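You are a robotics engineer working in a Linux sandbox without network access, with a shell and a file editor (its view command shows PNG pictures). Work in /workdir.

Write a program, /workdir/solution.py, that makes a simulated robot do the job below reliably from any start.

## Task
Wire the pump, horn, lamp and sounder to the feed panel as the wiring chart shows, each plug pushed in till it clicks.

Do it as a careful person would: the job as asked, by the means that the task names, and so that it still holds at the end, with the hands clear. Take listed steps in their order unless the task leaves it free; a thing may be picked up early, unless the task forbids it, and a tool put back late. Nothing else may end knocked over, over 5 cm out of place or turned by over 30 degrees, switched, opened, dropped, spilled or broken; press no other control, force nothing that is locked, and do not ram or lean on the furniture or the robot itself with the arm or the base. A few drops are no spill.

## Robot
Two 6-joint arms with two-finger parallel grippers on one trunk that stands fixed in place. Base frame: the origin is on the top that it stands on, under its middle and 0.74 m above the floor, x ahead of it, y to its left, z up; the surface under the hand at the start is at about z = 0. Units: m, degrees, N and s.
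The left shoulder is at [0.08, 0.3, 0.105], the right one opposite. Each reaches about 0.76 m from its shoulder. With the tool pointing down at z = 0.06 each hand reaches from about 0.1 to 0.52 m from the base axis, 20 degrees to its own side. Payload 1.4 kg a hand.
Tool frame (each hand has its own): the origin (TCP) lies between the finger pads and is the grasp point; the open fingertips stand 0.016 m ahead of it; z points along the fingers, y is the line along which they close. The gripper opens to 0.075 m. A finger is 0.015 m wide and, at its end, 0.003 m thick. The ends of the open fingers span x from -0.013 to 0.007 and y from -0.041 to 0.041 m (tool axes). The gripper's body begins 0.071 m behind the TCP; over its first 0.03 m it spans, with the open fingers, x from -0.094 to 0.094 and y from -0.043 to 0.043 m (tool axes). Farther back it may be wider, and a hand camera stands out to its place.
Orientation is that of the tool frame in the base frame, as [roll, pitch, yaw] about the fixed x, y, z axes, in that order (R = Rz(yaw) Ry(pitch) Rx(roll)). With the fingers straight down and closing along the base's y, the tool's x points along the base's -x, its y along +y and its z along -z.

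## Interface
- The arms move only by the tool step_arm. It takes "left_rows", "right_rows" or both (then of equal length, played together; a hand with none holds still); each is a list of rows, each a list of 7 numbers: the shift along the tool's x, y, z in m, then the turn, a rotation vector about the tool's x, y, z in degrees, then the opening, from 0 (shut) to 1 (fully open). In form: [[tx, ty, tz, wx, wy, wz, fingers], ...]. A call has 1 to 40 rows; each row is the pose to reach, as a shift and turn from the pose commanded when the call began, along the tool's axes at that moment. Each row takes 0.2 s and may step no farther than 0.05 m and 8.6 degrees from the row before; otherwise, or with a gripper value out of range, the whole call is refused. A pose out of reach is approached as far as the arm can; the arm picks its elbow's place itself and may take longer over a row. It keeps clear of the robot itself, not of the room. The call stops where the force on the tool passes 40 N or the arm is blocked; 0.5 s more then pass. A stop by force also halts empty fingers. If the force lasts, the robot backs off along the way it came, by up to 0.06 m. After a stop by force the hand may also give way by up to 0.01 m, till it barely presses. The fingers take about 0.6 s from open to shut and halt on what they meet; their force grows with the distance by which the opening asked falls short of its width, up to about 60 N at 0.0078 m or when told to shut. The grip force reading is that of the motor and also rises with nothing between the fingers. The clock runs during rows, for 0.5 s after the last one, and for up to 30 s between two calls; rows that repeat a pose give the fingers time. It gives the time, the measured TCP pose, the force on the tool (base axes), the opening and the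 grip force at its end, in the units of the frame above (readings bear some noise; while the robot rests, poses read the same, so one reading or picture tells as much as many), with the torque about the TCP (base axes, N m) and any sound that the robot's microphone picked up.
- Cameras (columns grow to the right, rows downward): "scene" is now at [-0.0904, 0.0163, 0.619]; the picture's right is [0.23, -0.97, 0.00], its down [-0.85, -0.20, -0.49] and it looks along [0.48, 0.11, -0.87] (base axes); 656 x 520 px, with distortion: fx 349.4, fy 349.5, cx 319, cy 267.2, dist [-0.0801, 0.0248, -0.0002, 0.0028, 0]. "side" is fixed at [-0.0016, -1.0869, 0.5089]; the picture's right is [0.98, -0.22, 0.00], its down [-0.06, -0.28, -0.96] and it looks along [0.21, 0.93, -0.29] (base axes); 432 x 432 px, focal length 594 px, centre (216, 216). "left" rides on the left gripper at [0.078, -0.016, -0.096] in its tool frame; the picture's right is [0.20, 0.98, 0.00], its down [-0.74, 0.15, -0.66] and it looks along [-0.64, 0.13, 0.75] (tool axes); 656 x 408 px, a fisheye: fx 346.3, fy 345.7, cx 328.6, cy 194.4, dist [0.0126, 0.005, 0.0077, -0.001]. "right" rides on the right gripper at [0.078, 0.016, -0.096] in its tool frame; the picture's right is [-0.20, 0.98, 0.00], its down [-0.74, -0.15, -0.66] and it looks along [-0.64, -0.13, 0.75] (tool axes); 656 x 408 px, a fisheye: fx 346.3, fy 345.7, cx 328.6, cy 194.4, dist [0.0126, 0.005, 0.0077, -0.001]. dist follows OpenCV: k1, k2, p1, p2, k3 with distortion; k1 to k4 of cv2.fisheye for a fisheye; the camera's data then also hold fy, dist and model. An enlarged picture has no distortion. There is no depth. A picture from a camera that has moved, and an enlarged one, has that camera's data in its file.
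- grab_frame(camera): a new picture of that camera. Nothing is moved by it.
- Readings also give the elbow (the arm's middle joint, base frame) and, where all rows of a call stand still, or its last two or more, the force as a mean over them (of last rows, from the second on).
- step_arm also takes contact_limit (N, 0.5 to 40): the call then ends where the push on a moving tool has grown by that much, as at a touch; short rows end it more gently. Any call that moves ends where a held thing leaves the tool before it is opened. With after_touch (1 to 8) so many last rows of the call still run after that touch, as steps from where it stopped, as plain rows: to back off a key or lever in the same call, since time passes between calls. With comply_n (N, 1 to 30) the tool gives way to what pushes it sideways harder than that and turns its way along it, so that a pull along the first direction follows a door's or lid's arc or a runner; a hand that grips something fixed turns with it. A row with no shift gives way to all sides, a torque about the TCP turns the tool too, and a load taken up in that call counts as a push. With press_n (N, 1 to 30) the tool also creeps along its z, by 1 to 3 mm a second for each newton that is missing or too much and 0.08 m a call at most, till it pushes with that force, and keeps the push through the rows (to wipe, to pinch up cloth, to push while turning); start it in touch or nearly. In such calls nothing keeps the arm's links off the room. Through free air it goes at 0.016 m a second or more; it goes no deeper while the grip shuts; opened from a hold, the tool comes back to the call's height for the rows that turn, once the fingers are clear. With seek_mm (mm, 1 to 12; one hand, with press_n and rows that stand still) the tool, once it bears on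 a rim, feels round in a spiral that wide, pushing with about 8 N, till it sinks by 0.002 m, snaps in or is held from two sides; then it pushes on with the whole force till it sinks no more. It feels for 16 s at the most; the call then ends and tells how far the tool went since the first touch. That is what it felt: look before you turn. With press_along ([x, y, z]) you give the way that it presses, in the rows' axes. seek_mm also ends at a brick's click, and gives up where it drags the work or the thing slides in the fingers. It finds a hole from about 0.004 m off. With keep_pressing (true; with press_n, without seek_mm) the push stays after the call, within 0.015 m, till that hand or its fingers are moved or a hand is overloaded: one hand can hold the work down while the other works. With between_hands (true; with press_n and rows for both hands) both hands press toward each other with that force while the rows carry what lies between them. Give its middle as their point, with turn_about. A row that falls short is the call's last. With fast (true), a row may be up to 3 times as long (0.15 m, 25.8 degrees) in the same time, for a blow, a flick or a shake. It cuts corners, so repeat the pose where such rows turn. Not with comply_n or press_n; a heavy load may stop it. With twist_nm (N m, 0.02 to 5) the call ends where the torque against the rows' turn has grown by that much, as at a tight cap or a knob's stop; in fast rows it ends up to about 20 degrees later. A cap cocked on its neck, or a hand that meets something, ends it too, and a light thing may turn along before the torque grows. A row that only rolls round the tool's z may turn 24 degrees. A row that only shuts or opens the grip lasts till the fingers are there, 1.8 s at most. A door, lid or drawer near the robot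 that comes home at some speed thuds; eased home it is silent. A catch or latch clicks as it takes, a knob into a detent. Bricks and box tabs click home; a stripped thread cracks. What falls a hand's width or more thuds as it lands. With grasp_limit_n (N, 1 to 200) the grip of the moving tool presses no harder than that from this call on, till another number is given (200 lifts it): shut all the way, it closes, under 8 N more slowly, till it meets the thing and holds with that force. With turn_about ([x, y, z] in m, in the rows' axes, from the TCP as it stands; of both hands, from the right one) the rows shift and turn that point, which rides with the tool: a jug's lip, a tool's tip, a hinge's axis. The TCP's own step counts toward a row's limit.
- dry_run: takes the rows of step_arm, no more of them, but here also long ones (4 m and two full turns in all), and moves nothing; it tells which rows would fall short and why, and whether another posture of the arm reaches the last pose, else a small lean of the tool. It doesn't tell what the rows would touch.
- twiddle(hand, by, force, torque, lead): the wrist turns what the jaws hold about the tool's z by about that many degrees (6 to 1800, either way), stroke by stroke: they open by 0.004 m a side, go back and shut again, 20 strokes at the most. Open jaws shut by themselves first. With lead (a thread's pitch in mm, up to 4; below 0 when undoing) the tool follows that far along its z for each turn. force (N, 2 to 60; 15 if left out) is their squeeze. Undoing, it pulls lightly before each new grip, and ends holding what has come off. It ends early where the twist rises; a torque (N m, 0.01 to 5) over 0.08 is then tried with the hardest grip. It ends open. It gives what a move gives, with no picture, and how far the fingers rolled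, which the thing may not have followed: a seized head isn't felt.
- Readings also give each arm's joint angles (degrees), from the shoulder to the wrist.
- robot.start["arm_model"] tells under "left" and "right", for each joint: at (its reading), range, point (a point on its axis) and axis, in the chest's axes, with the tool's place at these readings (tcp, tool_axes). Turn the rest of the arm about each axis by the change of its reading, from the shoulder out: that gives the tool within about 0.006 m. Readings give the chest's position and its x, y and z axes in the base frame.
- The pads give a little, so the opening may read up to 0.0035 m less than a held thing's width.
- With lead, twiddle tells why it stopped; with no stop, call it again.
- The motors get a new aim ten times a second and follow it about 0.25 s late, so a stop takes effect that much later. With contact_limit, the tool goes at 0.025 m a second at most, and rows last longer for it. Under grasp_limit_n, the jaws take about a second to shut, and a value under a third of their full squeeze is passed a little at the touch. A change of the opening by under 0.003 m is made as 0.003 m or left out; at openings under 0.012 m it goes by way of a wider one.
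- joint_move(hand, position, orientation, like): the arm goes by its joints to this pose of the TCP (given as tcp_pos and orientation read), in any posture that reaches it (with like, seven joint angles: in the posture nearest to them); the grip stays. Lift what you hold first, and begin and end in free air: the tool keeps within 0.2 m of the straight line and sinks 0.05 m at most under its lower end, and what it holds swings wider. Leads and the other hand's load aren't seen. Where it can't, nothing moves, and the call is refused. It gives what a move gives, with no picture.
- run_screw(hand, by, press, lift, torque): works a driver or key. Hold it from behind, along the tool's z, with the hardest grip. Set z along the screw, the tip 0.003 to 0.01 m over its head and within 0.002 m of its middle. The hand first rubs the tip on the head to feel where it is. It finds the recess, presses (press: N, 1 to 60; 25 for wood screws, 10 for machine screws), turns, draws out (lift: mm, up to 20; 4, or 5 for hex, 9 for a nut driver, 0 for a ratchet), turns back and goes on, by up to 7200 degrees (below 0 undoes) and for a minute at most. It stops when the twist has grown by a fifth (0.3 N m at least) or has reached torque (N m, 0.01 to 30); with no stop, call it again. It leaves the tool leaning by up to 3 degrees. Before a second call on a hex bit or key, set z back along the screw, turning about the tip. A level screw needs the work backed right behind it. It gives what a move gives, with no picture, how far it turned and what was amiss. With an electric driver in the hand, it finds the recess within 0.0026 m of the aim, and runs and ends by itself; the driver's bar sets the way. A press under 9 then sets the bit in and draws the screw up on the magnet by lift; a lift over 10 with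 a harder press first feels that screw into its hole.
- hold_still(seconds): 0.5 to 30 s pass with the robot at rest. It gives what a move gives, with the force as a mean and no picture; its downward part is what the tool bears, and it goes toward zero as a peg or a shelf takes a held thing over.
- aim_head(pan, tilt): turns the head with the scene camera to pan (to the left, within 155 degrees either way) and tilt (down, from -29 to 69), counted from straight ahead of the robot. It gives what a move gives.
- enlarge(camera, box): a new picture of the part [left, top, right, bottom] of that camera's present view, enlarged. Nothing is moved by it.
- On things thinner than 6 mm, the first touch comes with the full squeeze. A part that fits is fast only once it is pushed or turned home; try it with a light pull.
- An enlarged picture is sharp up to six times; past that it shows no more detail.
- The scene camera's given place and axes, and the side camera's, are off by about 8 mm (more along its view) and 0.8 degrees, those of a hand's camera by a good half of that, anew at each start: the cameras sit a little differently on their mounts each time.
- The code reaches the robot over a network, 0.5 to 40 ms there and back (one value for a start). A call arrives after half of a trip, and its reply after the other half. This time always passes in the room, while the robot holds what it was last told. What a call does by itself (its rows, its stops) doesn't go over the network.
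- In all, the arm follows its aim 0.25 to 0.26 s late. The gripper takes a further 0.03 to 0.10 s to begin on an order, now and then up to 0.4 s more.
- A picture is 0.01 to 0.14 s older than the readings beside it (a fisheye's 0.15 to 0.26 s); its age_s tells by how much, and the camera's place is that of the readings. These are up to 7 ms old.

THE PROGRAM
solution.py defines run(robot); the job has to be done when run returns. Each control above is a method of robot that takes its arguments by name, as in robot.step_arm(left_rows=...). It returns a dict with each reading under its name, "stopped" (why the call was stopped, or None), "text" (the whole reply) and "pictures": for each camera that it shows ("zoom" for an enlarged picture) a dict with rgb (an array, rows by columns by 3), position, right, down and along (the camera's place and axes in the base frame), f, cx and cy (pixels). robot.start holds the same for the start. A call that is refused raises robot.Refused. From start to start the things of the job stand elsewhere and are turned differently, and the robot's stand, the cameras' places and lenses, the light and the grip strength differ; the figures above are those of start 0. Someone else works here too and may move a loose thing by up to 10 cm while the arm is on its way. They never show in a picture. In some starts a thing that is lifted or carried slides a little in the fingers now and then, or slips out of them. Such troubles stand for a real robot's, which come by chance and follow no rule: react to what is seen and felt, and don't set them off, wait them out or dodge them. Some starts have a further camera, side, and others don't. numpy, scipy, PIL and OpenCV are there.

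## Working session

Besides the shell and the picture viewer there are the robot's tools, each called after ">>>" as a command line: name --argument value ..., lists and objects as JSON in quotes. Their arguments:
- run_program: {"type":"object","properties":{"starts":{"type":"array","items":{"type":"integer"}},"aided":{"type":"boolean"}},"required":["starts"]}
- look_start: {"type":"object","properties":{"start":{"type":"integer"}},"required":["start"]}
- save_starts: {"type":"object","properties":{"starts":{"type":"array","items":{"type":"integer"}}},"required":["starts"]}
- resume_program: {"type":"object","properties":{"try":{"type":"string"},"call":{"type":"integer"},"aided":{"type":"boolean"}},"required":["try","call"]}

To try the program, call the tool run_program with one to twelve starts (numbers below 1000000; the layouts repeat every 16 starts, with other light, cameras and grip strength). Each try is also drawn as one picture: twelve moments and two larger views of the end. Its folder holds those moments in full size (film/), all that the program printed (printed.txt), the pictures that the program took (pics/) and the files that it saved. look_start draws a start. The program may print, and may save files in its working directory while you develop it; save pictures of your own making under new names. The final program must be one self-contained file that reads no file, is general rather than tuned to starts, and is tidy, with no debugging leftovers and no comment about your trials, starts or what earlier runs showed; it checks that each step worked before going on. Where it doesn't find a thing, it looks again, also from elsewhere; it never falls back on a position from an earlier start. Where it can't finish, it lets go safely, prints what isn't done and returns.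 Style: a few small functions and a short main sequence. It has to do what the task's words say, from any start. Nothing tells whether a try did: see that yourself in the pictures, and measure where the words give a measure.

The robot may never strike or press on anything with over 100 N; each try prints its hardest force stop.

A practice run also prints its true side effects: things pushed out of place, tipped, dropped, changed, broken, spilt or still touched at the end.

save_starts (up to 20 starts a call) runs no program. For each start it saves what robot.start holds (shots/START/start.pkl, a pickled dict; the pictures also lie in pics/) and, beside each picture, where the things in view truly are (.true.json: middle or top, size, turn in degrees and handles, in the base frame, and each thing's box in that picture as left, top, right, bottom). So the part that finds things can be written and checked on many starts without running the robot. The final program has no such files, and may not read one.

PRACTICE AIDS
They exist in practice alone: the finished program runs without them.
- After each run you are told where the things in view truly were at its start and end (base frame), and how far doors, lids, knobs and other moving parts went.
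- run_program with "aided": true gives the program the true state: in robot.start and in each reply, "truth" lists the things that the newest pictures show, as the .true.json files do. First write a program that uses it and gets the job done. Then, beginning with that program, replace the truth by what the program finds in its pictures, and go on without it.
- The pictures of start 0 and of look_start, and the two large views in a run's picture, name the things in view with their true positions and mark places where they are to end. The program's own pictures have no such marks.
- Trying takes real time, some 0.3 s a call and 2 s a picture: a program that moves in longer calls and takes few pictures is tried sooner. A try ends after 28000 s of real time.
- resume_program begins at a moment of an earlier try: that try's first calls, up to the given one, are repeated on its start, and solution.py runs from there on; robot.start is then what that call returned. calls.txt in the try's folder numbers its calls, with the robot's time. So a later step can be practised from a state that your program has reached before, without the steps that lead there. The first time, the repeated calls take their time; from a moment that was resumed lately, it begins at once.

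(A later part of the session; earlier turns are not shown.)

```bash
cd /workdir && cat src/6_plan.py
```

```text
# ---------------------------------------------------------------- planning

class Bench:
    """One survey: the loose plugs, the cables and the fixed obstacles."""

    def __init__(self, head, arms, sockets, failures):
        self.sockets, self.failures, self.views, self.cables = sockets, failures, [], {}
        self.middle = np.mean([socket.place for socket in sockets if socket.feed], 0)
        for y in self.middle[1] + np.array([0.26, -0.26]):
            self.add(head.look((0.03, y - 0.31, 0), (self.middle[0] + 0.04, y + 0.31, 0.06)))
        self.leads = [(view, {colour: cv2.morphologyEx(masks[colour], cv2.MORPH_OPEN, np.ones((2, 2))) for colour in COLOURS})
                      for view, masks in self.views]
        for socket in sockets:
            socket.seated = socket.seated and self.shows_plug(socket)
        self.boxes = obstacles(sockets, self.middle)
        self.plugs = {colour: self.loose_plugs(colour, 0.55) for colour in COLOURS}
        missing = [colour for colour in COLOURS if len(self.plugs[colour]) < len(self.empty_sockets(colour))]
        if missing:
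            self.look_again(arms)
            self.plugs.update({colour: self.loose_plugs(colour, 0.4) for colour in missing})

    def add(self, view):
        self.views.append((view, colour_masks(view)))

    def look_again(self, arms):
        """Look for the missing plugs with the hands' cameras, to both sides of each arm."""
        for arm in arms:
            arm.skew = np.eye(3)
            arm.swing(READY)
            for roll in (-90, 90):
                arm.swing(READY + np.radians([0, 0, 0, 0, 0, roll]))
                view = arm.look((arm.tip - 0.1 * arm.axes[:, 0]) * (1, 1, 0), 0.18)
                view.eye -= arm.offset
                with suppress(Trouble):
                    self.add(view)
            arm.swing(READY)
            arm.swing(PARKED)

    def shows_plug(self, socket):
        body = grid(socket.place - AHEAD * BODY_LENGTH / 2, AHEAD, LEFT, (0.01, 0.005), 0.001)
        return max(view.sample(masks[socket.colour], body).mean() for view, masks in self.views) > 0.2

    def empty_sockets(self, colour):
        return [socket for socket in self.sockets if socket.colour == colour and not socket.seated]

    def anchors(self, colour):
        return [socket.place for socket in self.sockets if socket.colour == colour and socket.seated]

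    def failures_at(self, thing):
        return sum(other.colour == thing.colour and length(other.rear - thing.rear) < 0.015 for other in self.failures)

    def loose_plugs(self, colour, least):
        """A lead's loose plugs. One on which two tries have failed is left out, so that its cable is pulled."""
        found = []
        for view, masks in self.views if self.empty_sockets(colour) else ():
            for plug in find_plugs(view, masks, colour, BODY_RADIUS):
                raised = view.at_height(view.pixels(plug.middle), SOCKET_HEIGHT) + AHEAD * BODY_LENGTH / 2
                if any(length(raised - socket.place) < (0.06 if socket.colour == colour else 0.012)
                       for socket in self.sockets if socket.seated):
                    continue
                if plug.middle[0] > self.middle[0] + 0.015:
                    on_top = view.at_height(view.pixels(plug.rear), BLOCK_TOP + BODY_RADIUS)
                    plug = replace(plug, rear=on_top, score=plug.score - 0.25)
                if plug.score > least and 0 < plug.middle[0] < self.middle[0] + 0.03 and abs(plug.middle - self.middle)[1] < 0.52:
                    found.append(plug)
        plugs = []
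        for plug in sorted(found, key=lambda plug: -plug.score):
            if self.failures_at(plug) < 2 and all(length(plug.middle - other.middle) > 0.04 for other in plugs):
                plugs.append(plug)
        return plugs[:len(self.empty_sockets(colour))]

    def pairs(self, colour):
        """Each empty socket of a lead with the loose plug meant for it, or with None where that is hidden."""
        sockets = self.empty_sockets(colour)
        orders = itertools.permutations(self.plugs[colour] + [None] * (len(sockets) - len(self.plugs[colour])))
        return min((list(zip(sockets, order)) for order in orders),
                   key=lambda pairs: sum(length(plug.middle - socket.place) ** 2 for socket, plug in pairs if plug))

    def clutter(self, points, colour, others=COLOURS):
        """The share of these points on which a lead of another colour lies."""
        covered = [view.sample(solid[other], points) for view, solid in self.leads for other in others if other != colour]
        return np.max(covered, 0).mean() if covered else 0

    def crosses(self, start, end, colour, ends):
        """Whether another lead with so many of its ends plugged in lies across the way between two points."""
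        leads, way = [other for other in COLOURS if len(self.anchors(other)) == ends], unit(end - start)
        strip = grid((start + end) / 2 + 0.005 * UP, way, np.cross(UP, way), (length(end - start) / 2 + 0.01, 0.01), 0.001)
        return self.clutter(strip, colour, leads) * strip[..., 0].size > 30

    def follow_cable(self, colour, start):
        """The stretches of a cable in their order, from the one nearest to `start` on."""
        if colour not in self.cables:
            self.cables[colour] = [find_cable(view, masks, colour, CABLE_RADIUS) for view, masks in self.views[:2]]
        stretches, course = sum(self.cables[colour], []), []
        while stretches and (not course or min(length(stretch.rear - start) for stretch in stretches) < 0.09):
            course.append(min(stretches, key=lambda stretch: length(stretch.rear - start)))
            start = course[-1].rear
            stretches = [stretch for stretch in stretches if length(stretch.rear - start) > 0.014]
        return course

    def clearance(self, points):
        """The least distance from these points to an obstacle; negative inside one."""
        beyond = np.maximum(self.boxes[:, None, 0] - points, points - self.boxes[:, None, 1])
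        return (length(np.maximum(beyond, 0)) + np.minimum(beyond.max(2), 0)).min()


class LooseEnd:
    """The end of a lead that is meant for a socket: its plug, if that is seen, and its cable from there on."""

    def __init__(self, bench, socket, plug):
        self.socket, self.plug, colour = socket, plug, socket.colour
        if plug:
            self.stretches = bench.follow_cable(colour, plug.rear)
        else:
            other_ends = bench.anchors(colour) + [other.rear for other in bench.plugs[colour]] + [bench.middle]
            self.stretches = bench.follow_cable(colour, other_ends[0])[::-1]
        course = [stretch.rear for stretch in self.stretches]
        self.course = np.array([plug.point if plug else (course or [socket.place])[0] + 0.001 * UP] + course)
        self.along = np.r_[0, np.cumsum(length(np.diff(self.course, axis=0)))]
        way_back = (self.course[0] - socket.place)[1] * np.sign((self.course[0] - self.course[-1])[1])
        lifted = np.flatnonzero(self.along[:-1] < np.clip(way_back, 0.1, 0.33))
        self.snagged = max((self.along[index + 1] for index in lifted
                            if bench.crosses(*self.course[index:index + 2], colour, 2)), default=0)

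    def drawn(self, index, laid):
        """How far the plug is drawn along, and where to, if a point of the course is taken to `laid`."""
        pivot = np.searchsorted(self.along, self.along[index] - 0.06)
        course = np.r_[self.course[:pivot + 1], [laid]]
        along = np.r_[self.along[:pivot + 1], self.along[pivot] + length(laid - self.course[pivot])]
        by = along[-1] - self.along[index]
        return by, np.array([np.interp(by + 0.02, along, values) for values in course.T])


def obstacles(sockets, middle):
    """Boxes, as two corners each, round the panel, the chart, the devices, the seated plugs and the robot."""
    boxes = [middle + np.array([(0, -0.105, -0.1), (0.065, 0.105, FEED_TOP - SOCKET_HEIGHT)]),
             middle + np.array([(0.11, -0.28, -0.1), (0.25, 0.28, 0.27)]),
             [(-0.05, -0.05, -0.1), (0.045, 0.05, 0.7)]]
    boxes += [[(0.0, y - 0.045, -0.1), (0.105, y + 0.045, 0.14)] for y in (-0.3, 0.3)]
    for socket in sockets:
        if not socket.feed:
            boxes.append(socket.place + np.array([(0, -0.025, -0.1), (0.022, 0.025, BLOCK_TOP - SOCKET_HEIGHT)]))
            boxes.append(socket.place + np.array([(0.025, -0.042, -0.1), (0.1, 0.042, 0.085)]))
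        if socket.seated:
            boxes.append(socket.place + np.array([(-0.06, -0.007, -0.012), (0, 0.007, 0.007)]))
    return np.array(boxes)


def hand_points(arm):
    """Points on the outside of the hand with its fingers ready to grip, from TIP in the tool's axes."""
    half = OPEN_GAP / 2
    rungs = [[(back, half + thick, z), (front, half + thick, z)] for back, front, thick, z in (
        (0.007, -0.004, 0.003, 0.016), (0.007, -0.027, 0.008, -0.01), (0.007, -0.045, 0.014, -0.029),
        (0.007, -0.09, 0.022, -0.055), (0.03, -0.094, 0.033, -0.07), (0.04, -0.094, 0.033, -0.11), (0.04, -0.04, 0.03, -0.2))]
    side = np.concatenate([np.linspace(*np.linspace(low, high, 4, axis=1), 6).reshape(-1, 3)
                           for low, high in zip(rungs, rungs[1:])])
    return np.r_[side - TIP, side * (1, -1, 1) - TIP, arm.eye + corners([-0.014] * 3, [0.014] * 3)]


@dataclass
class Grasp:
    """How a hand takes a plug: how far along it, and how the tool is swivelled, tilted and rolled against it."""
    arm: Arm
    along: float
    swivel: float
    tilt: float
    roll: float
    gap: float = OPEN_GAP

    def pose(self, plug):
        heading = bearing(plug.aim) + self.swivel
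        depth = min(GRIP_DEPTH, BODY_RADIUS - 0.009 * np.sin(np.radians(abs(self.roll))))
        tip = plug.rear + self.along * plug.aim - depth * turn(UP, heading) @ turn(AHEAD, self.roll) @ UP
        return tip, tool_axes(heading, self.tilt, self.roll)

    def above(self, plug, height):
        """The pose from which the hand looks at the plug and comes down on it."""
        tip, axes = self.pose(plug)
        return tip + height * unit(0.6 * UP - axes[:, 2]), axes

    def cost(self, plug, bench):
        """How awkward this grasp is; infinite where it is out of reach or the hand would not fit."""
        arm, (tip, axes) = self.arm, self.pose(plug)
        hand, high = hand_points(arm) @ axes.T, self.above(plug, HOVER)[0]
        room = bench.clearance(tip + hand)
        if room < 0.001 or bench.clearance(high + hand) < 0.01 or length(tip + axes @ arm.eye - arm.pivots[1]) < 0.085:
            return np.inf
        if any(arm.solve(place + arm.offset, axes, 6) is None for place in (tip, high)):
            return np.inf
        forward = unit(np.cross(axes[:, 1], UP))
        under = grid(tip + 0.003 * forward, forward, np.cross(UP, forward), (0.009, self.gap / 2 + 0.004), 0.002)
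        eyes = np.linspace(tip, high, 5)[:3] + axes @ arm.eye
        hidden = bench.clearance(np.linspace(plug.rear, eyes, 25)[3:].reshape(-1, 3)) < 0.003
        return (15 * bench.clutter(under + 0.003 * UP, plug.colour) + 200 * max(0.012 - room, 0) + 5 * hidden
                + abs(self.roll) / 15 + abs((self.swivel + 90) % 180 - 90) / 15 + abs(self.tilt - 30) / 100
                + 4 * max(length(tip - arm.pivots[0]) - 0.4, 0) + 1.5 * bench.failures_at(plug))

    def is_clear(self, plug):
        """Whether the arm keeps off the robot's own body, with some room to spare."""
        plug = replace(plug, rear=plug.rear + self.arm.offset)
        tip, axes = self.pose(plug)
        inward = unit((self.arm.pivots[0] - tip) * (1, 1, 0))
        return self.arm.reaches(self.above(plug, HOVER), (tip, axes), (tip + 0.01 * inward, axes))


def pose_before(arm, held, ring, roll, back, up=0.0):
    """The hand's pose that points a held plug at a socket, its pin this far before it and above it."""
    axes = tool_axes(0, TILT, roll)
    axes = Rotation.align_vectors([AHEAD], [axes @ held.aim])[0].as_matrix() @ axes
    return ring - back * AHEAD + up * UP - axes @ held.point, arm.skew.T @ axes


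def find_roll(arm, held, ring, spare):
    """The least roll of the tool with which an arm can push a held plug into a socket, or None."""
    most = 50 if abs(ring[1] - arm.pivots[0, 1]) < 0.12 else 10
    for roll in sorted(range(-most, most + 1, 10), key=abs):
        places = ((0.015, 0.05), (0.026 + spare, 0), (-0.012 - spare, 0))
        if arm.reaches(*(pose_before(arm, held, ring, roll, back, up) for back, up in places)):
            return roll
    return None


def find_tilts(arms, socket):
    """For each arm that can serve a socket, the tilt at which it should grip the plug."""
    tilts = {}
    for arm in arms:
        ring = socket.place + arm.offset
        tilt = TILT if length(ring - arm.pivots[0]) > 0.29 else LEAST_TILT
        holds = [Plug("", (GRIP_DEPTH * UP - GRIP_ALONG * AHEAD) @ axes, AHEAD @ axes)
                 for axes in (tool_axes(0, angle) for angle in {tilt, LEAST_TILT})]
        if all(find_roll(arm, held, ring, 0.008) is not None for held in holds):
            tilts[arm] = tilt
    return tilts


def cheapest(grasps, plug, bench):
    for cost, grasp in sorted(((grasp.cost(plug, bench), grasp) for grasp in grasps), key=lambda pair: pair[0]):
        if cost < np.inf and grasp.is_clear(plug):
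            return cost, grasp
    return np.inf, None


def plugging_grasps(socket, swivels=(0, 10, -10, 20, -20), rolls=(0, 8, -8)):
    return [Grasp(arm, GRIP_ALONG, swivel, tilt, roll) for arm, tilt in socket.tilts.items()
            for swivel in swivels for roll in rolls]


def moving_grasps(arms):
    return [Grasp(arm, along, 0, tilt, roll) for arm in arms for along in (0.011, 0.018, 0.004)
            for tilt in (10, 25, 40) for roll in (0, 12, -12, 22, -22)]


def cable_grasps(arms):
    return [Grasp(arm, 0, swivel, tilt, 0, CABLE_GAP) for arm in arms for swivel in (0, 180) for tilt in (10, 30)]


def free_place(plug, grasp, socket, bench):
    """A clear place near the plug where this grasp can lay it and from where it can be plugged in."""
    options = [(x, y, swing) for x in np.arange(0.16, bench.middle[0] - 0.07, 0.02)
               for y in plug.rear[1] + np.arange(-0.24, 0.25, 0.03) for swing in range(-140, 141, 20)]
    direct = plugging_grasps(socket, (0,), (0,))
    for x, y, swing in sorted(options, key=lambda o: np.hypot(o[0] - plug.rear[0], o[1] - plug.rear[1]) + abs(o[2]) / 700):
        laid = replace(plug, rear=np.array([x, y, BODY_RADIUS]), aim=turn(UP, bearing(plug.aim) + swing) @ AHEAD)
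        sprung = replace(laid, aim=turn(UP, -swing / 3) @ laid.aim)
        if (length(laid.rear - plug.rear) > 0.03 and abs(y - bench.middle[1]) < 0.38
                and all(length(laid.rear - anchor) < LEAD_REACH for anchor in bench.anchors(plug.colour))
                and bench.clutter(grid(laid.middle, AHEAD, LEFT, (0.028, 0.028), 0.002), plug.colour) < 0.01
                and grasp.cost(laid, bench) < np.inf
                and all(cheapest(direct, pose, bench)[0] < 0.8 for pose in (laid, sprung)) and grasp.is_clear(laid)):
            return laid
    return None


def plan_plugging(bench, arms, end):
    cost, grasp = cheapest(plugging_grasps(end.socket), end.plug, bench)
    return cost, plug_in, grasp, end.plug, end.socket


def plan_moving(bench, arms, end):
    cost, grasp = cheapest(moving_grasps(arms), end.plug, bench)
    laid = free_place(end.plug, grasp, end.socket, bench) if cost < np.inf else None
    return cost if laid else np.inf, move_plug, grasp, end.plug, laid


def pull_cost(bench, end, index, laid):
    """How risky it is, and how little is gained, to take a point of a cable's course to `laid`."""
    colour, taken, trail = end.socket.colour, end.course[index], end.along[index]
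    by, plug = end.drawn(index, laid)
    if by < 0.035 or abs(laid[1] - bench.middle[1]) > 0.34:
        return np.inf
    if any(1.08 * length(taken - anchor) < max(length(laid - anchor), 0.13) for anchor in bench.anchors(colour)):
        return np.inf
    pushed = sum(max(length(taken - other.rear) - length(laid - other.rear), 0) for other in bench.plugs[colour])
    crossed = sum(cost * bench.crosses(taken, laid, colour, ends) for ends, cost in enumerate((0.6, 3, 15)))
    return (crossed + 15 * pushed + 12 * max(end.snagged - by, 0) + 2 * (trail < end.snagged)
            + 30 * max(0.08 - bench.clearance(plug), 0) + 3 * trail + 3 * length(laid - taken))


def plan_pulling(bench, arms, end):
    """Take the cable of an awkward, snagged or hidden plug, and draw that plug into the open."""
    plans = []
    for index, stretch in enumerate(end.stretches, 1):
        if 0.06 < end.along[index] < 0.38:
            grasps = [(grasp.cost(stretch, bench) + 1 - stretch.score, grasp) for grasp in cable_grasps(arms)]
            for reach, heading in itertools.product((0.08, 0.14, 0.2), range(0, 360, 30)):
                laid = replace(stretch, rear=stretch.rear + reach * turn(UP, heading) @ AHEAD)
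                effort = pull_cost(bench, end, index, laid.rear)
                plans += [(cost + effort, grasp, stretch, laid) for cost, grasp in grasps if cost + effort < np.inf]
    for cost, grasp, stretch, laid in sorted(plans, key=lambda plan: plan[0]):
        if grasp.cost(laid, bench) < 2 and grasp.is_clear(stretch) and grasp.is_clear(laid):
            return cost, pull_cable, grasp, stretch, laid
    return (np.inf,)


def delay(bench, socket):
    """How long a socket can wait. Leads near the sockets go first, since seated plugs would cover them.

    The device's end comes before the feed's, and wide loops are closed last, as they lie taut across the other leads.
    """
    distance = min((bench.middle[0] - plug.middle[0] for plug in bench.plugs[socket.colour]), default=0.3)
    closing = [3 + 10 * length(anchor - socket.place) for anchor in bench.anchors(socket.colour)]
    return 60 * min(distance, 0.12) + 20 * distance + max(closing, default=6 * socket.feed)


def choose_step(bench, arms, tries):
    """The best step to take next: plug in, or first move a plug or pull its cable. What was tried before counts less."""
    options = []
    for socket, plug in itertools.chain(*map(bench.pairs, COLOURS)):
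        end, efforts = LooseEnd(bench, socket, plug), {plan_pulling: 3}
        if plug:
            snag = 6 + 12 * end.snagged if end.snagged else 0
            efforts.update({plan_plugging: snag, plan_moving: snag + 1.5})
        options += [(delay(bench, socket) + effort + tries[socket, planner], planner, end) for planner, effort in efforts.items()]
    best = (np.inf,)
    for extra, planner, end in sorted(options, key=lambda option: option[0]):
        if extra < best[0]:
            cost, *step = planner(bench, arms, end)
            if cost + extra < best[0]:
                best = cost + extra, (end.socket, planner), *step
    if best[0] == np.inf:
        return None
    tries[best[1]] += 1
    return best[2:]


def choose_pressing(bench, tries):
    """The step that pushes a plug home again where a tug on its lead has drawn it out a little."""
    for socket in bench.sockets:
        if socket.gap > MOST_GAP and tries[socket] < 3:
            tries[socket] += 1
            plug = Plug(socket.colour, socket.place - (BODY_LENGTH + socket.gap) * AHEAD, AHEAD)
            grasp = cheapest(plugging_grasps(socket, (0,), range(-40, 41, 10)), plug, bench)[1]
            if grasp:
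                return press_in, grasp, plug
    return None
```

```bash
cd /workdir && cat src/7_act.py src/8_main.py
```

```text
# ---------------------------------------------------------------- handling the leads

def hover(grasp, target):
    """Bring the open hand over something that the head camera saw. Gives it in the arm's coordinates."""
    arm = grasp.arm
    target = replace(target, rear=target.rear + arm.offset)
    arm.opening, arm.skew = grasp.gap / FULL_GAP, np.eye(3)
    arm.swing(READY)
    arm.go(*grasp.above(target, HOVER))
    return target


def sight(arm, expected, finder, window):
    """Find with the hand's camera what is expected within `window` of a place."""
    view = arm.look(expected.middle, window + 0.03)
    found = [thing for thing in finder(view, colour_masks(view), expected.colour, expected.rear[2])
             if length(np.cross(thing.rear - expected.rear, unit(expected.rear - view.eye))) < window]
    if not found:
        raise Trouble(f"the {expected.colour} lead is not where it was seen")
    return view, found


def measure_plug(view, guess, deep, least=0.27):
    ray, across = unit(guess.middle - view.eye), unit(np.cross(UP, guess.aim))
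    shifts = np.array([deep * ray, 0.003 * across, 0.003 * np.cross(ray, across)])
    plug = fit_plug(view, guess, shifts, np.array([0.1 * across, 0.06 * UP]))
    if plug.score < least:
        raise Trouble(f"the {guess.colour} plug cannot be made out")
    return plug


def in_hand(arm, plug):
    return replace(plug, rear=(plug.rear - arm.tip) @ arm.true_axes, aim=plug.aim @ arm.true_axes)


def in_room(arm, held):
    return replace(held, rear=arm.tip + arm.true_axes @ held.rear, aim=arm.true_axes @ held.aim)


def check_grip(arm, gap, colour):
    if abs(arm.gap - gap) > 0.0022:
        raise Trouble(f"the fingers do not hold the {colour} lead as they should")


def grip(arm, gap, colour):
    arm.set_gap(0)
    try:
        check_grip(arm, gap, colour)
    except Trouble:
        arm.set_gap(OPEN_GAP)
        raise


def take_hold(grasp, plug):
    """Come down on a plug in steps, looking at it anew each time, and grip it. Gives its pose in the hand."""
    arm, expected = grasp.arm, hover(grasp, plug)
    view, found = sight(arm, expected, find_plugs, 0.035)
    if found[0].aim @ expected.aim < 0.8:
        raise Trouble(f"the {plug.colour} plug has turned")
    plug = measure_plug(view, found[0], 0.012, 0.33)
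    arm.go(*grasp.above(plug, 0.04))
    plug = measure_plug(arm.look(plug.middle, 0.035), plug, 0.006)
    arm.settle(grasp.above(plug, 0.018)[0])
    plug = measure_plug(arm.look(plug.middle, 0.03), plug, 0.004)
    arm.settle(grasp.pose(plug)[0] + 0.007 * UP)
    arm.lower(0.01)
    plug = measure_plug(arm.look(plug.middle, 0.03), plug, 0.004)
    if length(arm.tip - grasp.pose(plug)[0]) > 0.007:
        raise Trouble(f"the fingers did not get round the {plug.colour} plug")
    held = in_hand(arm, plug)
    grip(arm, GRIPPED_GAP, plug.colour)
    return replace(held, rear=held.rear * (1, 0, 1), aim=unit(held.aim * (1, 0, 1)))


def lift(arm, height):
    arm.shift(height * unit(0.6 * UP - arm.axes[:, 2]), 0.012)


def lay_down(grasp, laid):
    """Lay what the hand holds at a place in the head camera's coordinates, and let go."""
    arm = grasp.arm
    tip, axes = grasp.pose(laid)
    arm.go(tip + arm.offset + 0.035 * UP, axes, 0.015)
    arm.shift(-0.012 * UP, 0.008)
    arm.lower(0.04)
    arm.set_gap(grasp.gap)


def move_plug(grasp, plug, laid):
    """Lay a plug where it can be gripped better."""
    take_hold(grasp, plug)
    lift(grasp.arm, 0.05)
    lay_down(grasp, laid)


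def pull_cable(grasp, stretch, laid):
    """Draw a plug that cannot be gripped or seen into the open by its cable."""
    arm, expected = grasp.arm, hover(grasp, stretch)
    for height, window in ((0.05, 0.035), (0.035, 0.02), (0.032, 0.015)):
        found = [other for other in sight(arm, expected, find_cable, window)[1] if abs(other.aim @ expected.aim) > 0.8]
        nearest = min(found, key=lambda other: length(other.rear - expected.rear), default=expected)
        expected = replace(expected, rear=nearest.rear + nearest.aim * ((expected.rear - nearest.rear) @ nearest.aim))
        arm.go(*grasp.above(expected, height))
    arm.settle(expected.rear + 0.023 * UP)
    arm.lower(0.045)
    grip(arm, 2 * CABLE_RADIUS - 0.0015, stretch.colour)
    arm.shift(0.015 * UP, 0.008)
    lay_down(grasp, laid)


def measure_held(arm, held, ring):
    """The plug's pose in the hand, in which it may have slid. It shows best against the bare bench."""
    poses = [(ring + (-0.1, aside, 0.03), tool_axes(0, 12)) for aside in sorted(np.arange(-5, 6) * 0.04, key=abs)]
    arm.go(*next(filter(arm.reaches, poses), poses[0]), pace=0.02)
    check_grip(arm, GRIPPED_GAP, held.colour)
    guess, across = in_room(arm, held), arm.true_axes[:, 1]
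    upward = np.cross(guess.aim, across)
    shifts = np.array([0.004 * guess.aim, 0.0007 * across, 0.002 * upward])
    plug = fit_plug(arm.look(guess.middle, 0.028), guess, shifts, np.array([0.015 * across, 0.08 * upward]))
    held = in_hand(arm, plug)
    if plug.score < 0.2 or not -0.003 < -held.rear @ held.aim < 0.013 or not 21 < np.degrees(np.arcsin(held.aim[2])) < 47:
        raise Trouble(f"the {held.colour} plug has slid in the fingers")
    return held


def sight_ring(arm, held, ring, roll):
    """Find a socket's ring from above it, where the plug does not hide it."""
    for aside in np.sign(arm.pivots[0, 1]) * np.array([0.02, -0.025]):
        with suppress(Trouble):
            arm.go(*pose_before(arm, held, ring + aside * LEFT, roll, 0.015, 0.05), pace=0.02)
            arm.skew = find_skew(arm.look(ring, 0.15)) @ arm.skew
            view = arm.look(ring, 0.045)
            for found in sorted(find_rings(view, ring, (0.045, 0.04)), key=lambda found: length(found - ring)):
                return measure_ring(view, found, 0.002, 0.008, 0.25)
    raise Trouble("the socket's ring is not in view")


def measure_ring(view, guess, across, deep, least):
    ring, seen = fit_ring(view, guess, across, deep)
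    if seen < least:
        raise Trouble("the socket's ring cannot be made out")
    return ring


def creep(arm, held, ring, backs):
    """Move the pin along the socket's axis in steps, steering back onto that axis with each."""
    for back in backs:
        arm.shift((ring - back * AHEAD - in_room(arm, held).point) * (1, 0.7, 0.7))


def line_up(arm, held, ring):
    """Bring the pin into the mouth of the hole, looking at the socket's ring anew on the way. Gives the ring's place."""
    roll = find_roll(arm, held, ring, 0.004)
    if roll is None:
        raise Trouble(f"the {held.colour} plug cannot be brought to its socket as it is held")
    ring = sight_ring(arm, held, ring, roll)
    arm.go(*pose_before(arm, held, ring, roll, 0.026), pace=0.015)
    for backs, across in (((0.024, 0.021), 0.003), ((0.018, 0.015), 0.0015)):
        creep(arm, held, ring, backs)
        ring = measure_ring(arm.look(ring, 0.024), ring, across, 0.0015, 0.1)
    creep(arm, held, ring, (0.011, 0.007, 0.004, 0.001, -0.002))
    return ring


def push_home(arm, held, ring, steps):
    """Push a plug whose pin is in the hole ever harder, at last rocking it. Tells whether it clicked.

    The wrist is soft, so each joint is commanded ahead by what the push will bend it back.
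    """
    pin, axes, aim = arm.true_axes @ held.point, arm.axes, arm.joints
    arm.heard, clicks = "", 0
    with suppress(Trouble):
        for step in range(steps):
            rock = turn(turn(AHEAD, 60 * step) @ UP, 0.35 * min(step, 18) if step > 5 else 0)
            depth = (arm.tip + pin - ring) @ AHEAD + 0.0007
            straight = arm.solve(ring + depth * AHEAD - rock @ pin, rock @ axes)
            clicks += "snap" in arm.heard
            if straight is None or clicks > 1:
                break
            leaning = straight + arm.forward(straight)[2][:3].T @ (min(3 + 3 * step, 16) * AHEAD) / STIFFNESS
            arm.play([arm.forward(aim + share * (leaning - aim)) for share in (0, 0.5, 1, 1)])
            aim = leaning
        arm.play([arm.forward(aim + share * (arm.joints - aim)) for share in np.linspace(0, 1, 9)])
    return "snap" in arm.heard


def plug_in(grasp, plug, socket):
    """Take a plug from the bench and seat it in its socket."""
    arm, ring = grasp.arm, socket.place + grasp.arm.offset
    held = take_hold(grasp, plug)
    lift(arm, 0.05)
    for _ in range(3):
        held = measure_held(arm, held, ring)
        ring = line_up(arm, held, ring)
        if push_home(arm, held, ring, 24):
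            socket.seated = True
            arm.set_gap(OPEN_GAP)
            return
        arm.shift(-0.025 * AHEAD, 0.008)
    raise Trouble(f"the {plug.colour} plug did not click into {socket.name}")


def press_in(grasp, plug):
    """Push a seated plug fully home."""
    arm, held = grasp.arm, take_hold(grasp, plug)
    push_home(arm, held, in_room(arm, held).point, 9)
    arm.set_gap(OPEN_GAP)


def withdraw(grasp, source):
    """Put back what the hand may still hold, and park the arm."""
    arm = grasp.arm
    if arm.opening == 0 and arm.gap > 0.002:
        with suppress(Trouble):
            lift(arm, max(0.075 - arm.tip[2], 0))
            lay_down(grasp, source)
    for height in (0.11, 0.15, 0.19):
        with suppress(Trouble):
            arm.set_gap(grasp.gap)
        with suppress(Trouble):
            lift(arm, max(height - arm.tip[2], 0.01))
        with suppress(Trouble):
            arm.go(*arm.forward(READY)[:2])
            break
    arm.swing(PARKED)


# ---------------------------------------------------------------- the job

def get_ready(robot, head, arms):
    """Calibrate both arms and read the job. Gives the sockets."""
    for arm in arms:
        arm.shift(0.01 * UP - 0.04 * AHEAD)
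        calibrate_camera(arm)
        arm.swing(READY)
        arm.swing(PARKED)
    sockets = read_job(head)
    for arm in arms:
        arm.swing(READY)
        calibrate_reach(arm, sockets)
        arm.swing(READY)
        arm.swing(PARKED)
    for socket in sockets:
        socket.tilts = find_tilts(arms, socket)
    return sockets


def carry_out(step, failures):
    action, grasp, *targets = step
    try:
        action(grasp, *targets)
    except Trouble as trouble:
        print(f"Starting afresh: {trouble}.")
        failures.append(targets[0])
    withdraw(grasp, targets[0])


def wire_up(head, arms, sockets):
    """Survey the bench and take one step, again and again, until a survey shows every plug fully seated."""
    tries, failures = Counter(), []
    for _ in range(60):
        bench = Bench(head, arms, sockets, failures)
        if all(socket.seated for socket in sockets):
            for socket in sockets:
                socket.gap = measure_gap(head, socket)
            step = choose_pressing(bench, tries)
            if not step:
                return
        else:
            step = choose_step(bench, arms, tries)
        if step:
            carry_out(step, failures)
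        elif failures:
            failures.clear()
        else:
            raise Trouble("no loose plug can be reached")


def run(robot):
    head, arms, sockets = Head(robot), [Arm(robot, "left"), Arm(robot, "right")], []
    try:
        sockets = get_ready(robot, head, arms)
        wire_up(head, arms, sockets)
    except (Trouble, robot.Refused) as trouble:
        print(f"Giving up: {trouble}.")
    missing = [f"{socket.colour} plug in {socket.name}" for socket in sockets if not socket.seated or socket.gap > MOST_GAP]
    print("Not done: " + (", ".join(missing) or "the whole job") if missing or not sockets else "All plugs are seated.")
```

```bash
cd /workdir && cat src/3_find.py src/4_job.py src/5_fit.py
```

```text
# ---------------------------------------------------------------- finding things

@dataclass(eq=False)
class Socket:
    name: str
    place: np.ndarray
    colour: str = ""
    feed: bool = False
    seated: bool = False
    gap: float = 0.0
    tilts: dict = None


@dataclass(eq=False)
class Plug:
    colour: str
    rear: np.ndarray
    aim: np.ndarray
    score: float = 0.0

    @property
    def middle(self):
        return self.rear + self.aim * BODY_LENGTH / 2

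    @property
    def point(self):
        return self.rear + self.aim * (BODY_LENGTH + PIN_LENGTH)


def grid(middle, across, along, half_size, step):
    """Points on a plane, as rows by columns by 3."""
    columns, rows = (np.arange(-round(half / step), round(half / step) + 1) * step for half in half_size)
    return middle + columns[None, :, None] * across + rows[:, None, None] * along


def find_rings(view, middle, half_size):
    """The middles of the white socket rings on an upright plane, the clearest first."""
    points = grid(middle, LEFT, UP, half_size, 0.0005)
    radii = length(grid(0, LEFT, UP, (0.013, 0.013), 0.0005))
    ring = np.float32((radii > HOLE_RADIUS) & (radii < RING_RADIUS))
    score = cv2.matchTemplate(np.float32(view.sample(view.rgb.min(2), points)), ring, cv2.TM_CCOEFF_NORMED)
    peaks = (score == cv2.dilate(score, np.ones((51, 51)))) & (score > 0.5)
    edge = len(ring) // 2
    return points[edge:-edge, edge:-edge][peaks][np.argsort(-score[peaks])]


def feed_row(rings):
    """The four rings that stand evenly in a close row, from left to right."""
    for four in itertools.combinations(rings[:12], 4):
        row = np.array(sorted(four, key=lambda ring: -ring[1]))
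        steps = row[:-1] - row[1:]
        if length(steps - steps.mean(0)).max() < 0.004 and length(steps.mean(0) - FEED_PITCH * LEFT) < 0.012:
            return row
    raise Trouble("the four sockets of the feed panel are not in view")


def colour_masks(view):
    """Where a picture has each lead's colour, and where it is black."""
    hue, saturation, value = cv2.split(cv2.cvtColor(view.rgb, cv2.COLOR_RGB2HSV))
    wood = (hue > 8) & (hue < 30) & (saturation > 20) & (saturation < 130) & (value > 80)
    if wood.mean() < 0.05:
        raise Trouble("the bench is not in view")
    smooth = cv2.GaussianBlur(np.float32(view.rgb), (0, 0), 0.7) + 4
    logs = np.log(smooth / np.median(smooth[wood], 0))
    red, blue = logs[..., 0] - logs[..., 1], logs[..., 2] - logs[..., 1]
    dark = logs.max(2) < -0.6
    orange = (red > 0.15) & (blue < -0.25) & (red < -1.2 * blue) & (logs[..., 0] > -0.45)
    fringe = cv2.blur(np.float32(orange), (5, 5)) > 0.1
    masks = {
        "orange": orange,
        "brown": (red > 0.13) & (blue > -0.45) & (blue < 0.2) & (red > -1.1 * blue) & (logs.mean(2) < 0.05) & ~fringe,
        "purple": (red > 0) & (blue > 0.4),
        "grey": (red < -0.06) & (blue > 0.11) & (blue < 0.45) & ~dark,
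        "black": dark,
    }
    return {name: np.float32(mask) for name, mask in masks.items()}


def on_plugs(view, rears, aims, pattern):
    """Lay a pattern of points (along the plug, across it, toward the camera) on many plug poses."""
    across = unit(np.cross(view.eye - rears, aims))
    return rears[:, None] + pattern @ np.stack([aims, across, np.cross(aims, across)], 1)


def spots(along, across, out=0.0):
    """A pattern of points from millimetres along and across a plug."""
    return np.array([(a, b, out) for a in along for b in across]) / 1000


def find_plugs(view, masks, colour, height):
    """The plugs of a colour that lie at about this height, the best first: body, black relief, cable."""
    own, black = masks[colour], masks["black"] * (1 - masks[colour])
    scale = view.focal / length(view.at_height(np.array(own.shape[::-1]) / 2, height) - view.eye)

    def round_about(mask, size):
        return cv2.blur(mask, (int(size * scale) | 1,) * 2)

    def share(mask, pattern):
        return view.sample(mask, on_plugs(view, middles - aim * BODY_LENGTH / 2, aim, pattern)).mean(1)

    likely = (round_about(own, 0.008) > 0.6) & (round_about(own, 0.04) < 0.55) & (round_about(black, 0.045) > 0.005)
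    step = max(1, round(0.0015 * scale))
    middles = view.at_height(np.argwhere(likely[::step, ::step])[:30000, ::-1] * step, height)
    if not len(middles):
        return []
    best, aims = np.zeros(len(middles)), np.zeros((len(middles), 3))
    for heading in np.arange(0, 360, 7.5):
        aim = np.tile(turn(UP, heading) @ AHEAD, (len(middles), 1))
        body = share(own, spots(range(2, 27, 4), (-5.5, -3, 0, 3, 5.5), 3))
        beside = share(own, np.r_[spots(range(2, 27, 4), (-11, 11)), spots((-8, -14, -20), (-8, 8)), spots((32, 35), (-6, 6), 7)])
        relief = share(black, spots((-2, -4.5, -7, -9.5), (-2, 0, 2), 2))
        bare = 1 - share(black, spots(range(-18, 27, 6), (-13, 13)))
        cable = np.minimum(2 * share(own, spots((-15, -17, -19), (-2, 0, 2))), 1)
        score = (body - 1.5 * beside) * np.sqrt(relief * bare * (0.4 + 0.6 * cable))
        aims[score > best] = aim[score > best]
        best = np.maximum(best, score)
    plugs = []
    for index in np.argsort(-best)[:np.sum(best > 0.4)]:
        if all(length(middles[index] - plug.middle) > 0.02 for plug in plugs):
            plugs.append(Plug(colour, middles[index] - aims[index] * BODY_LENGTH / 2, aims[index], best[index]))
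    return plugs


def find_cable(view, masks, colour, height):
    """Short stretches of a lead's cable, each given like a plug whose rear end lies there."""
    places = view.at_height(np.argwhere(masks[colour][::2, ::2])[:, ::-1] * 2, height)
    places = places[RANDOM.permutation(len(places))[:5000]]
    if not len(places):
        return []
    aims, scores = np.array([turn(UP, heading) @ AHEAD for heading in range(0, 180, 6)]), []
    for aim in aims:
        on, off = (view.sample(masks[colour], on_plugs(view, places, np.tile(aim, (len(places), 1)), pattern)).mean(1)
                   for pattern in (spots(range(-15, 16, 3), (-1, 0, 1)), spots(range(-15, 16, 3), (-6, 6))))
        scores.append(on - 2 * off)
    best, aims, stretches = np.max(scores, 0), aims[np.argmax(scores, 0)], []
    for index in np.argsort(-best)[:np.sum(best > 0.6)]:
        if all(length(places[index] - stretch.rear) > 0.015 for stretch in stretches):
            stretches.append(Plug(colour, places[index], aims[index], best[index]))
    return stretches


# ---------------------------------------------------------------- reading the job

def word_shape(brightness):
    """The word on a white field, cut out and stretched to one size, so that two words can be compared."""
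    white = np.percentile(brightness, 90)
    _, labels, stats, _ = cv2.connectedComponentsWithStats(np.uint8(brightness > 0.75 * white), connectivity=4)
    field = np.zeros(brightness.shape, np.uint8)
    outline = cv2.convexHull(np.argwhere(labels == 1 + stats[1:, 4].argmax())[:, ::-1].astype(np.int32))
    field = cv2.erode(cv2.fillConvexPoly(field, outline, 1), np.ones((3, 3)))
    _, labels, stats, _ = cv2.connectedComponentsWithStats(field * (brightness < 0.6 * white))
    letters = 1 + np.flatnonzero(stats[1:, 3] > 0.7 * stats[1:, 3].max(initial=0))
    if not len(letters):
        raise Trouble("a label cannot be read")
    left, top, width, height = cv2.boundingRect(np.uint8(np.isin(labels, letters)))
    word = cv2.GaussianBlur(cv2.resize(np.float32(brightness[top:top + height, left:left + width]), (64, 20)), (0, 0), 1)
    return unit((word - word.mean()).ravel())


def pair_off(costs):
    return linear_sum_assignment(costs)[1]


def read_chart(view, middle):
    """The chart's rows from the top down: the colour of each lead and the shape of its device's name."""
    lean = unit(UP + 0.35 * AHEAD)
    rgb = view.sample(view.rgb, grid(middle + 0.16 * AHEAD + 0.15 * UP, -LEFT, -lean, (0.32, 0.16), 0.0004))
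    brightness = cv2.GaussianBlur(rgb.min(2), (0, 0), 1)
    paper = brightness > 0.85 * cv2.dilate(brightness, np.ones((25, 25)))
    _, _, stats, _ = cv2.connectedComponentsWithStats(np.uint8(paper), connectivity=4)
    boxes = [box for box in stats[1:, :4] if 200 < box[2] < 400 and 2.5 < box[2] / box[3] < 6]
    boxes = [box for box in boxes if sum((abs(box - other)[[0, 2, 3]] < (40, 25, 12)).all() for other in boxes) > 2]
    if len(boxes) != len(COLOURS):
        raise Trouble("the chart cannot be read")
    tints, words = [], []
    for left, top, width, height in sorted(boxes, key=lambda box: box[1]):
        row, column = int(top + 0.75 * height), int(left - 0.1 * width)
        tint = np.log(rgb[row - 4:row + 5, column - 4:column + 5].mean((0, 1)) + 4)
        tints.append(tint[[0, 2]] - tint[1])
        words.append(word_shape(brightness[top:top + height, left:left + width]))
    known = np.array(list(COLOURS.values()))
    names = np.array(list(COLOURS))[pair_off(length((tints - np.mean(tints, 0))[:, None] - (known - known.mean(0))))]
    return names.tolist(), np.array(words)


def rings_on_bench(view, middle, half_width, half_height):
    found = find_rings(view, middle, (half_width, half_height))
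    return view.at_height(view.pixels(found), SOCKET_HEIGHT)


def read_job(head):
    """All the sockets, each with the colour of the lead that belongs in it."""
    wide = head.look((0.25, -0.35, 0), (0.55, 0.35, 0.08))
    feeds = feed_row(rings_on_bench(wide, np.array([0.4, 0, SOCKET_HEIGHT]), 0.35, 0.14))
    middle = feeds.mean(0)
    colours, words = read_chart(head.look(middle + (0.1, -0.28, 0), middle + (0.22, 0.28, 0.25)), middle)
    devices, labels = [], []
    for side in (1, -1):
        centre = middle + side * 0.27 * LEFT
        view = head.look(centre - (0.03, 0.17, 0.03), centre + (0.05, 0.17, 0.05))
        for ring in rings_on_bench(view, centre, 0.17, 0.025)[:2]:
            top = grid(ring + (0.011, 0, BLOCK_TOP - SOCKET_HEIGHT), -LEFT, -AHEAD, (0.03, 0.016), 0.0003)
            devices.append(ring)
            labels.append(word_shape(view.sample(view.rgb.min(2), top)))
    if len(devices) != len(words):
        raise Trouble("not every device's socket is in view")
    likeness = words @ np.array(labels).T
    sockets = []
    for row, (colour, device) in enumerate(zip(colours, pair_off(-likeness))):
        sockets.append(Socket(f"feed {row + 1}", feeds[row], colour, feed=True))
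        sockets.append(Socket(f"the device of row {row + 1}", devices[device], colour))
    return sockets


# ---------------------------------------------------------------- measuring from close by

def search(score, size):
    """The point near 0, in units of its uncertainty, that scores best in ever sharper pictures."""
    trials = RANDOM.normal(size=(2000, size))
    for blur in np.repeat((0.0008, 0.0004, 0.0002, 0.0001), 4):
        values = score(trials, blur) - 0.004 * (trials ** 2).sum(1)
        best = trials[np.argsort(-values)[:40]]
        scatter = RANDOM.multivariate_normal(np.zeros(size), 0.5 * np.cov(best.T) + (50 * blur) ** 2 * np.eye(size), 440)
        trials = np.r_[best, np.tile(best, (11, 1)) + scatter]
    return best[:10].mean(0), values.max()


def slopes(image, sigma):
    """How much each channel steps up across an edge, to the right and downward."""
    sigma = max(sigma, 0.8)
    smooth = cv2.GaussianBlur(np.float32(image), (0, 0), sigma)
    right, down = (np.atleast_3d(cv2.Sobel(smooth, -1, *order, scale=0.31 * sigma)) for order in ((1, 0), (0, 1)))
    nearby = cv2.dilate(np.sqrt((right ** 2 + down ** 2).sum(2)), np.ones((int(3 * sigma) | 1,) * 2))
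    return np.array([right, down]) / (nearby + 4 + 0.12 * np.atleast_3d(smooth).mean(2))[..., None]


def edge_steps(view, slope, strokes):
    """The steps in a picture across and along short strokes in space; two points in a row make a stroke."""
    pixels = np.float32(view.pixels(strokes))
    along = unit(pixels[:, 1::2] - pixels[:, ::2])[..., None]
    right, down = (np.atleast_3d(cv2.remap(part, (pixels[:, 1::2] + pixels[:, ::2]) / 2, None, cv2.INTER_LINEAR))
                   for part in slope)
    return right * along[:, :, 1] - down * along[:, :, 0], right * along[:, :, 0] + down * along[:, :, 1]


def arc(along, radius, angles):
    """Strokes round a plug's axis; angle 0 faces the camera."""
    ends = np.radians(np.add.outer(angles, (-3, 3)).ravel())
    return np.c_[np.full(len(ends), along), radius * np.sin(ends), radius * np.cos(ends)]


def flanks(alongs, radii, angle):
    """Strokes down both sides of a cylinder or cone."""
    shares = np.add.outer(np.linspace(0.15, 0.85, 6), (-0.02, 0.02)).ravel()
    along, radius = np.interp(shares, (0, 1), alongs), np.interp(shares, (0, 1), radii)
    return np.concatenate([np.c_[along, radius * np.sin(side), radius * np.cos(side)] for side in np.radians((angle, -angle))])


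def plug_outline(view, plug):
    """The strokes of a plug's outline as a camera behind it sees it."""
    behind = (plug.rear - view.eye) @ plug.aim
    aside = length(np.cross(plug.rear - view.eye, plug.aim))
    taper = (RELIEF_RADII[0] - RELIEF_RADII[1]) / RELIEF_LENGTH
    body, relief = np.degrees(np.arccos(np.clip(np.array([BODY_RADIUS, RELIEF_RADII[0] - taper * behind]) / aside, -1, 1)))
    return np.concatenate([
        arc(SHOULDERS[1], BODY_RADIUS, range(-60, 61, 6)), flanks(SHOULDERS, (BODY_RADIUS, BODY_RADIUS), body),
        arc(SHOULDERS[0], BODY_RADIUS, np.r_[-125:-84:8, 85:126:8]), arc(0, FACE_RADIUS, range(-108, 109, 12)),
        arc(0, RELIEF_RADII[0], range(-100, 101, 10)), flanks((0, -RELIEF_LENGTH), RELIEF_RADII, relief),
        arc(-RELIEF_LENGTH, RELIEF_RADII[1], range(-75, 76, 15)), arc(-RELIEF_LENGTH, CABLE_RADIUS, range(-75, 76, 15))])


def fit_plug(view, guess, shifts, sway):
    """Fit a plug's outline near a guess. `shifts` and `sway` are how far its place and aim may be off."""
    outline, scale = plug_outline(view, guess), view.focal / length(guess.rear - view.eye)
    slope = cache(lambda blur: slopes(view.rgb, max(blur, 0.00025) * scale))

    def poses(trials):
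        return guess.rear + trials[:, :3] @ shifts, unit(guess.aim + trials[:, 3:] @ sway)

    def score(trials, blur):
        across, along = edge_steps(view, slope(blur), on_plugs(view, *poses(trials), outline))
        return np.maximum(length(across) - length(along), 0).mean(1)

    best, value = search(score, 5)
    rears, aims = poses(best[None])
    return Plug(guess.colour, rears[0], aims[0], value)


def fit_ring(view, guess, across, deep):
    """The middle of a socket's ring, which may be partly hidden, and how much of its outline was seen."""
    outline = np.r_[arc(0, RING_RADIUS, np.arange(0, 360, 6)), arc(0, HOLE_RADIUS, np.arange(0, 360, 12))[::-1]]
    shifts = np.array([deep * unit(guess - view.eye), across * LEFT, across * UP])
    scale = view.focal / length(guess - view.eye)
    slope = cache(lambda blur: slopes(view.rgb.min(2), blur * scale))

    def score(trials, blur):
        steps, along = edge_steps(view, slope(blur), (guess + trials @ shifts)[:, None] + outline)
        return np.maximum(steps - abs(along), 0).mean((1, 2))

    best, value = search(score, 3)
    return guess + best @ shifts, value


def measure_gap(head, socket):
    """How far a seated plug stands out from its socket's ring."""
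    view = head.look(socket.place - (0.05, 0.025, 0.02), socket.place + (0.01, 0.025, 0.02))
    ring = fit_ring(view, socket.place, 0.0007, 0.0001)[0]
    guess = Plug(socket.colour, ring - (BODY_LENGTH + 0.002) * AHEAD, AHEAD)
    plug = fit_plug(view, guess, np.diag([0.003, 0.0007, 0.0005]), np.array([0.03 * LEFT, 0.02 * UP]))
    return (ring - plug.rear) @ AHEAD - BODY_LENGTH


def find_skew(view):
    """The small turn of a camera that makes the edges of the panel and the blocks level or upright."""
    ends = cv2.createLineSegmentDetector().detect(cv2.cvtColor(view.rgb, cv2.COLOR_RGB2GRAY))[0].reshape(-1, 2, 2)
    ends = ends[(length(ends[:, 0] - ends[:, 1]) > 20) & (view.rays(ends)[..., 2].max(1) < 0.03)]
    weights = np.minimum(length(ends[:, 0] - ends[:, 1]), 120)
    normals = unit(np.cross(view.rays(ends[:, 0]), view.rays(ends[:, 1])))

    def score(trials, blur):
        askew = abs(Rotation.from_rotvec(0.04 * trials).as_matrix()[:, 1:] @ normals.T).min(1)
        return 2 * np.exp(-(askew / (20 * blur)) ** 2) @ weights / weights.sum()

    return Rotation.from_rotvec(0.04 * search(score, 3)[0]).as_matrix()


def find_fingertips(view, axes):
    """The pixels of the two fingertips, seen dark against the wall."""
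    brightness = cv2.GaussianBlur(view.rgb.max(2), (0, 0), 1)
    dark = np.uint8(brightness < 0.6 * np.median(brightness[:len(brightness) // 3]))
    _, labels, stats, _ = cv2.connectedComponentsWithStats(cv2.morphologyEx(dark, cv2.MORPH_OPEN, np.ones((3, 3))))
    fingers = [index for index in np.argsort(-stats[:, 4]) if index and stats[index, [1, 3]].sum() == len(dark)][:2]
    if len(fingers) < 2:
        raise Trouble("the fingertips are not in view")
    tips = []
    for index in sorted(fingers, key=lambda index: stats[index, 0]):
        pixels = np.argwhere(labels == index)[:, ::-1]
        reach = pixels @ unit(axes[:, 2] @ view.axes[:, :2])
        tips.append(pixels[reach > reach.max() - 3].mean(0))
    return np.array(tips)


def calibrate_camera(arm):
    """Find where the hand's camera truly sits, from how it sees the fingertips."""
    arm.opening = 0.8
    for swivel in (0, -20, 20):
        arm.swing(RAISED + np.radians([swivel, 0, 0, 0, 0, 0]))
        view = arm.look(arm.tip, 0.05)
        tips = arm.tip + np.outer((-1, 1), arm.axes[:, 1]) * (arm.gap / 2 + 0.0015)
        with suppress(Trouble):
            seen = find_fingertips(view, arm.axes)
            fit = least_squares(lambda error: (view.pixels(tips - arm.axes @ error) - seen).ravel(), np.zeros(3))
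            if abs(fit.fun).max() < 6 and length(fit.x) < 0.025:
                arm.eye += fit.x
                return
    raise Trouble(f"the {arm.name} camera does not find the fingertips")


def calibrate_reach(arm, sockets):
    """Find how the arm's own coordinates differ from the head camera's, from the feed panel's sockets."""
    middle = np.mean([socket.place for socket in sockets if socket.feed], 0)
    side = np.sign(arm.pivots[0, 1])
    for back, aside in ((0.11, 0.05), (0.09, 0.09), (0.12, 0.02)):
        with suppress(Trouble):
            arm.go(middle + (-back, side * aside, 0.095), tool_axes(0, 30))
            view = arm.look(middle, 0.13)
            row = feed_row(find_rings(view, middle, (0.14, 0.06)))
            scale = 3 * FEED_PITCH / length(row[0] - row[-1])
            arm.offset = view.eye + scale * (row.mean(0) - view.eye) - middle
            return
    raise Trouble(f"the {arm.name} camera does not find the feed panel")
```

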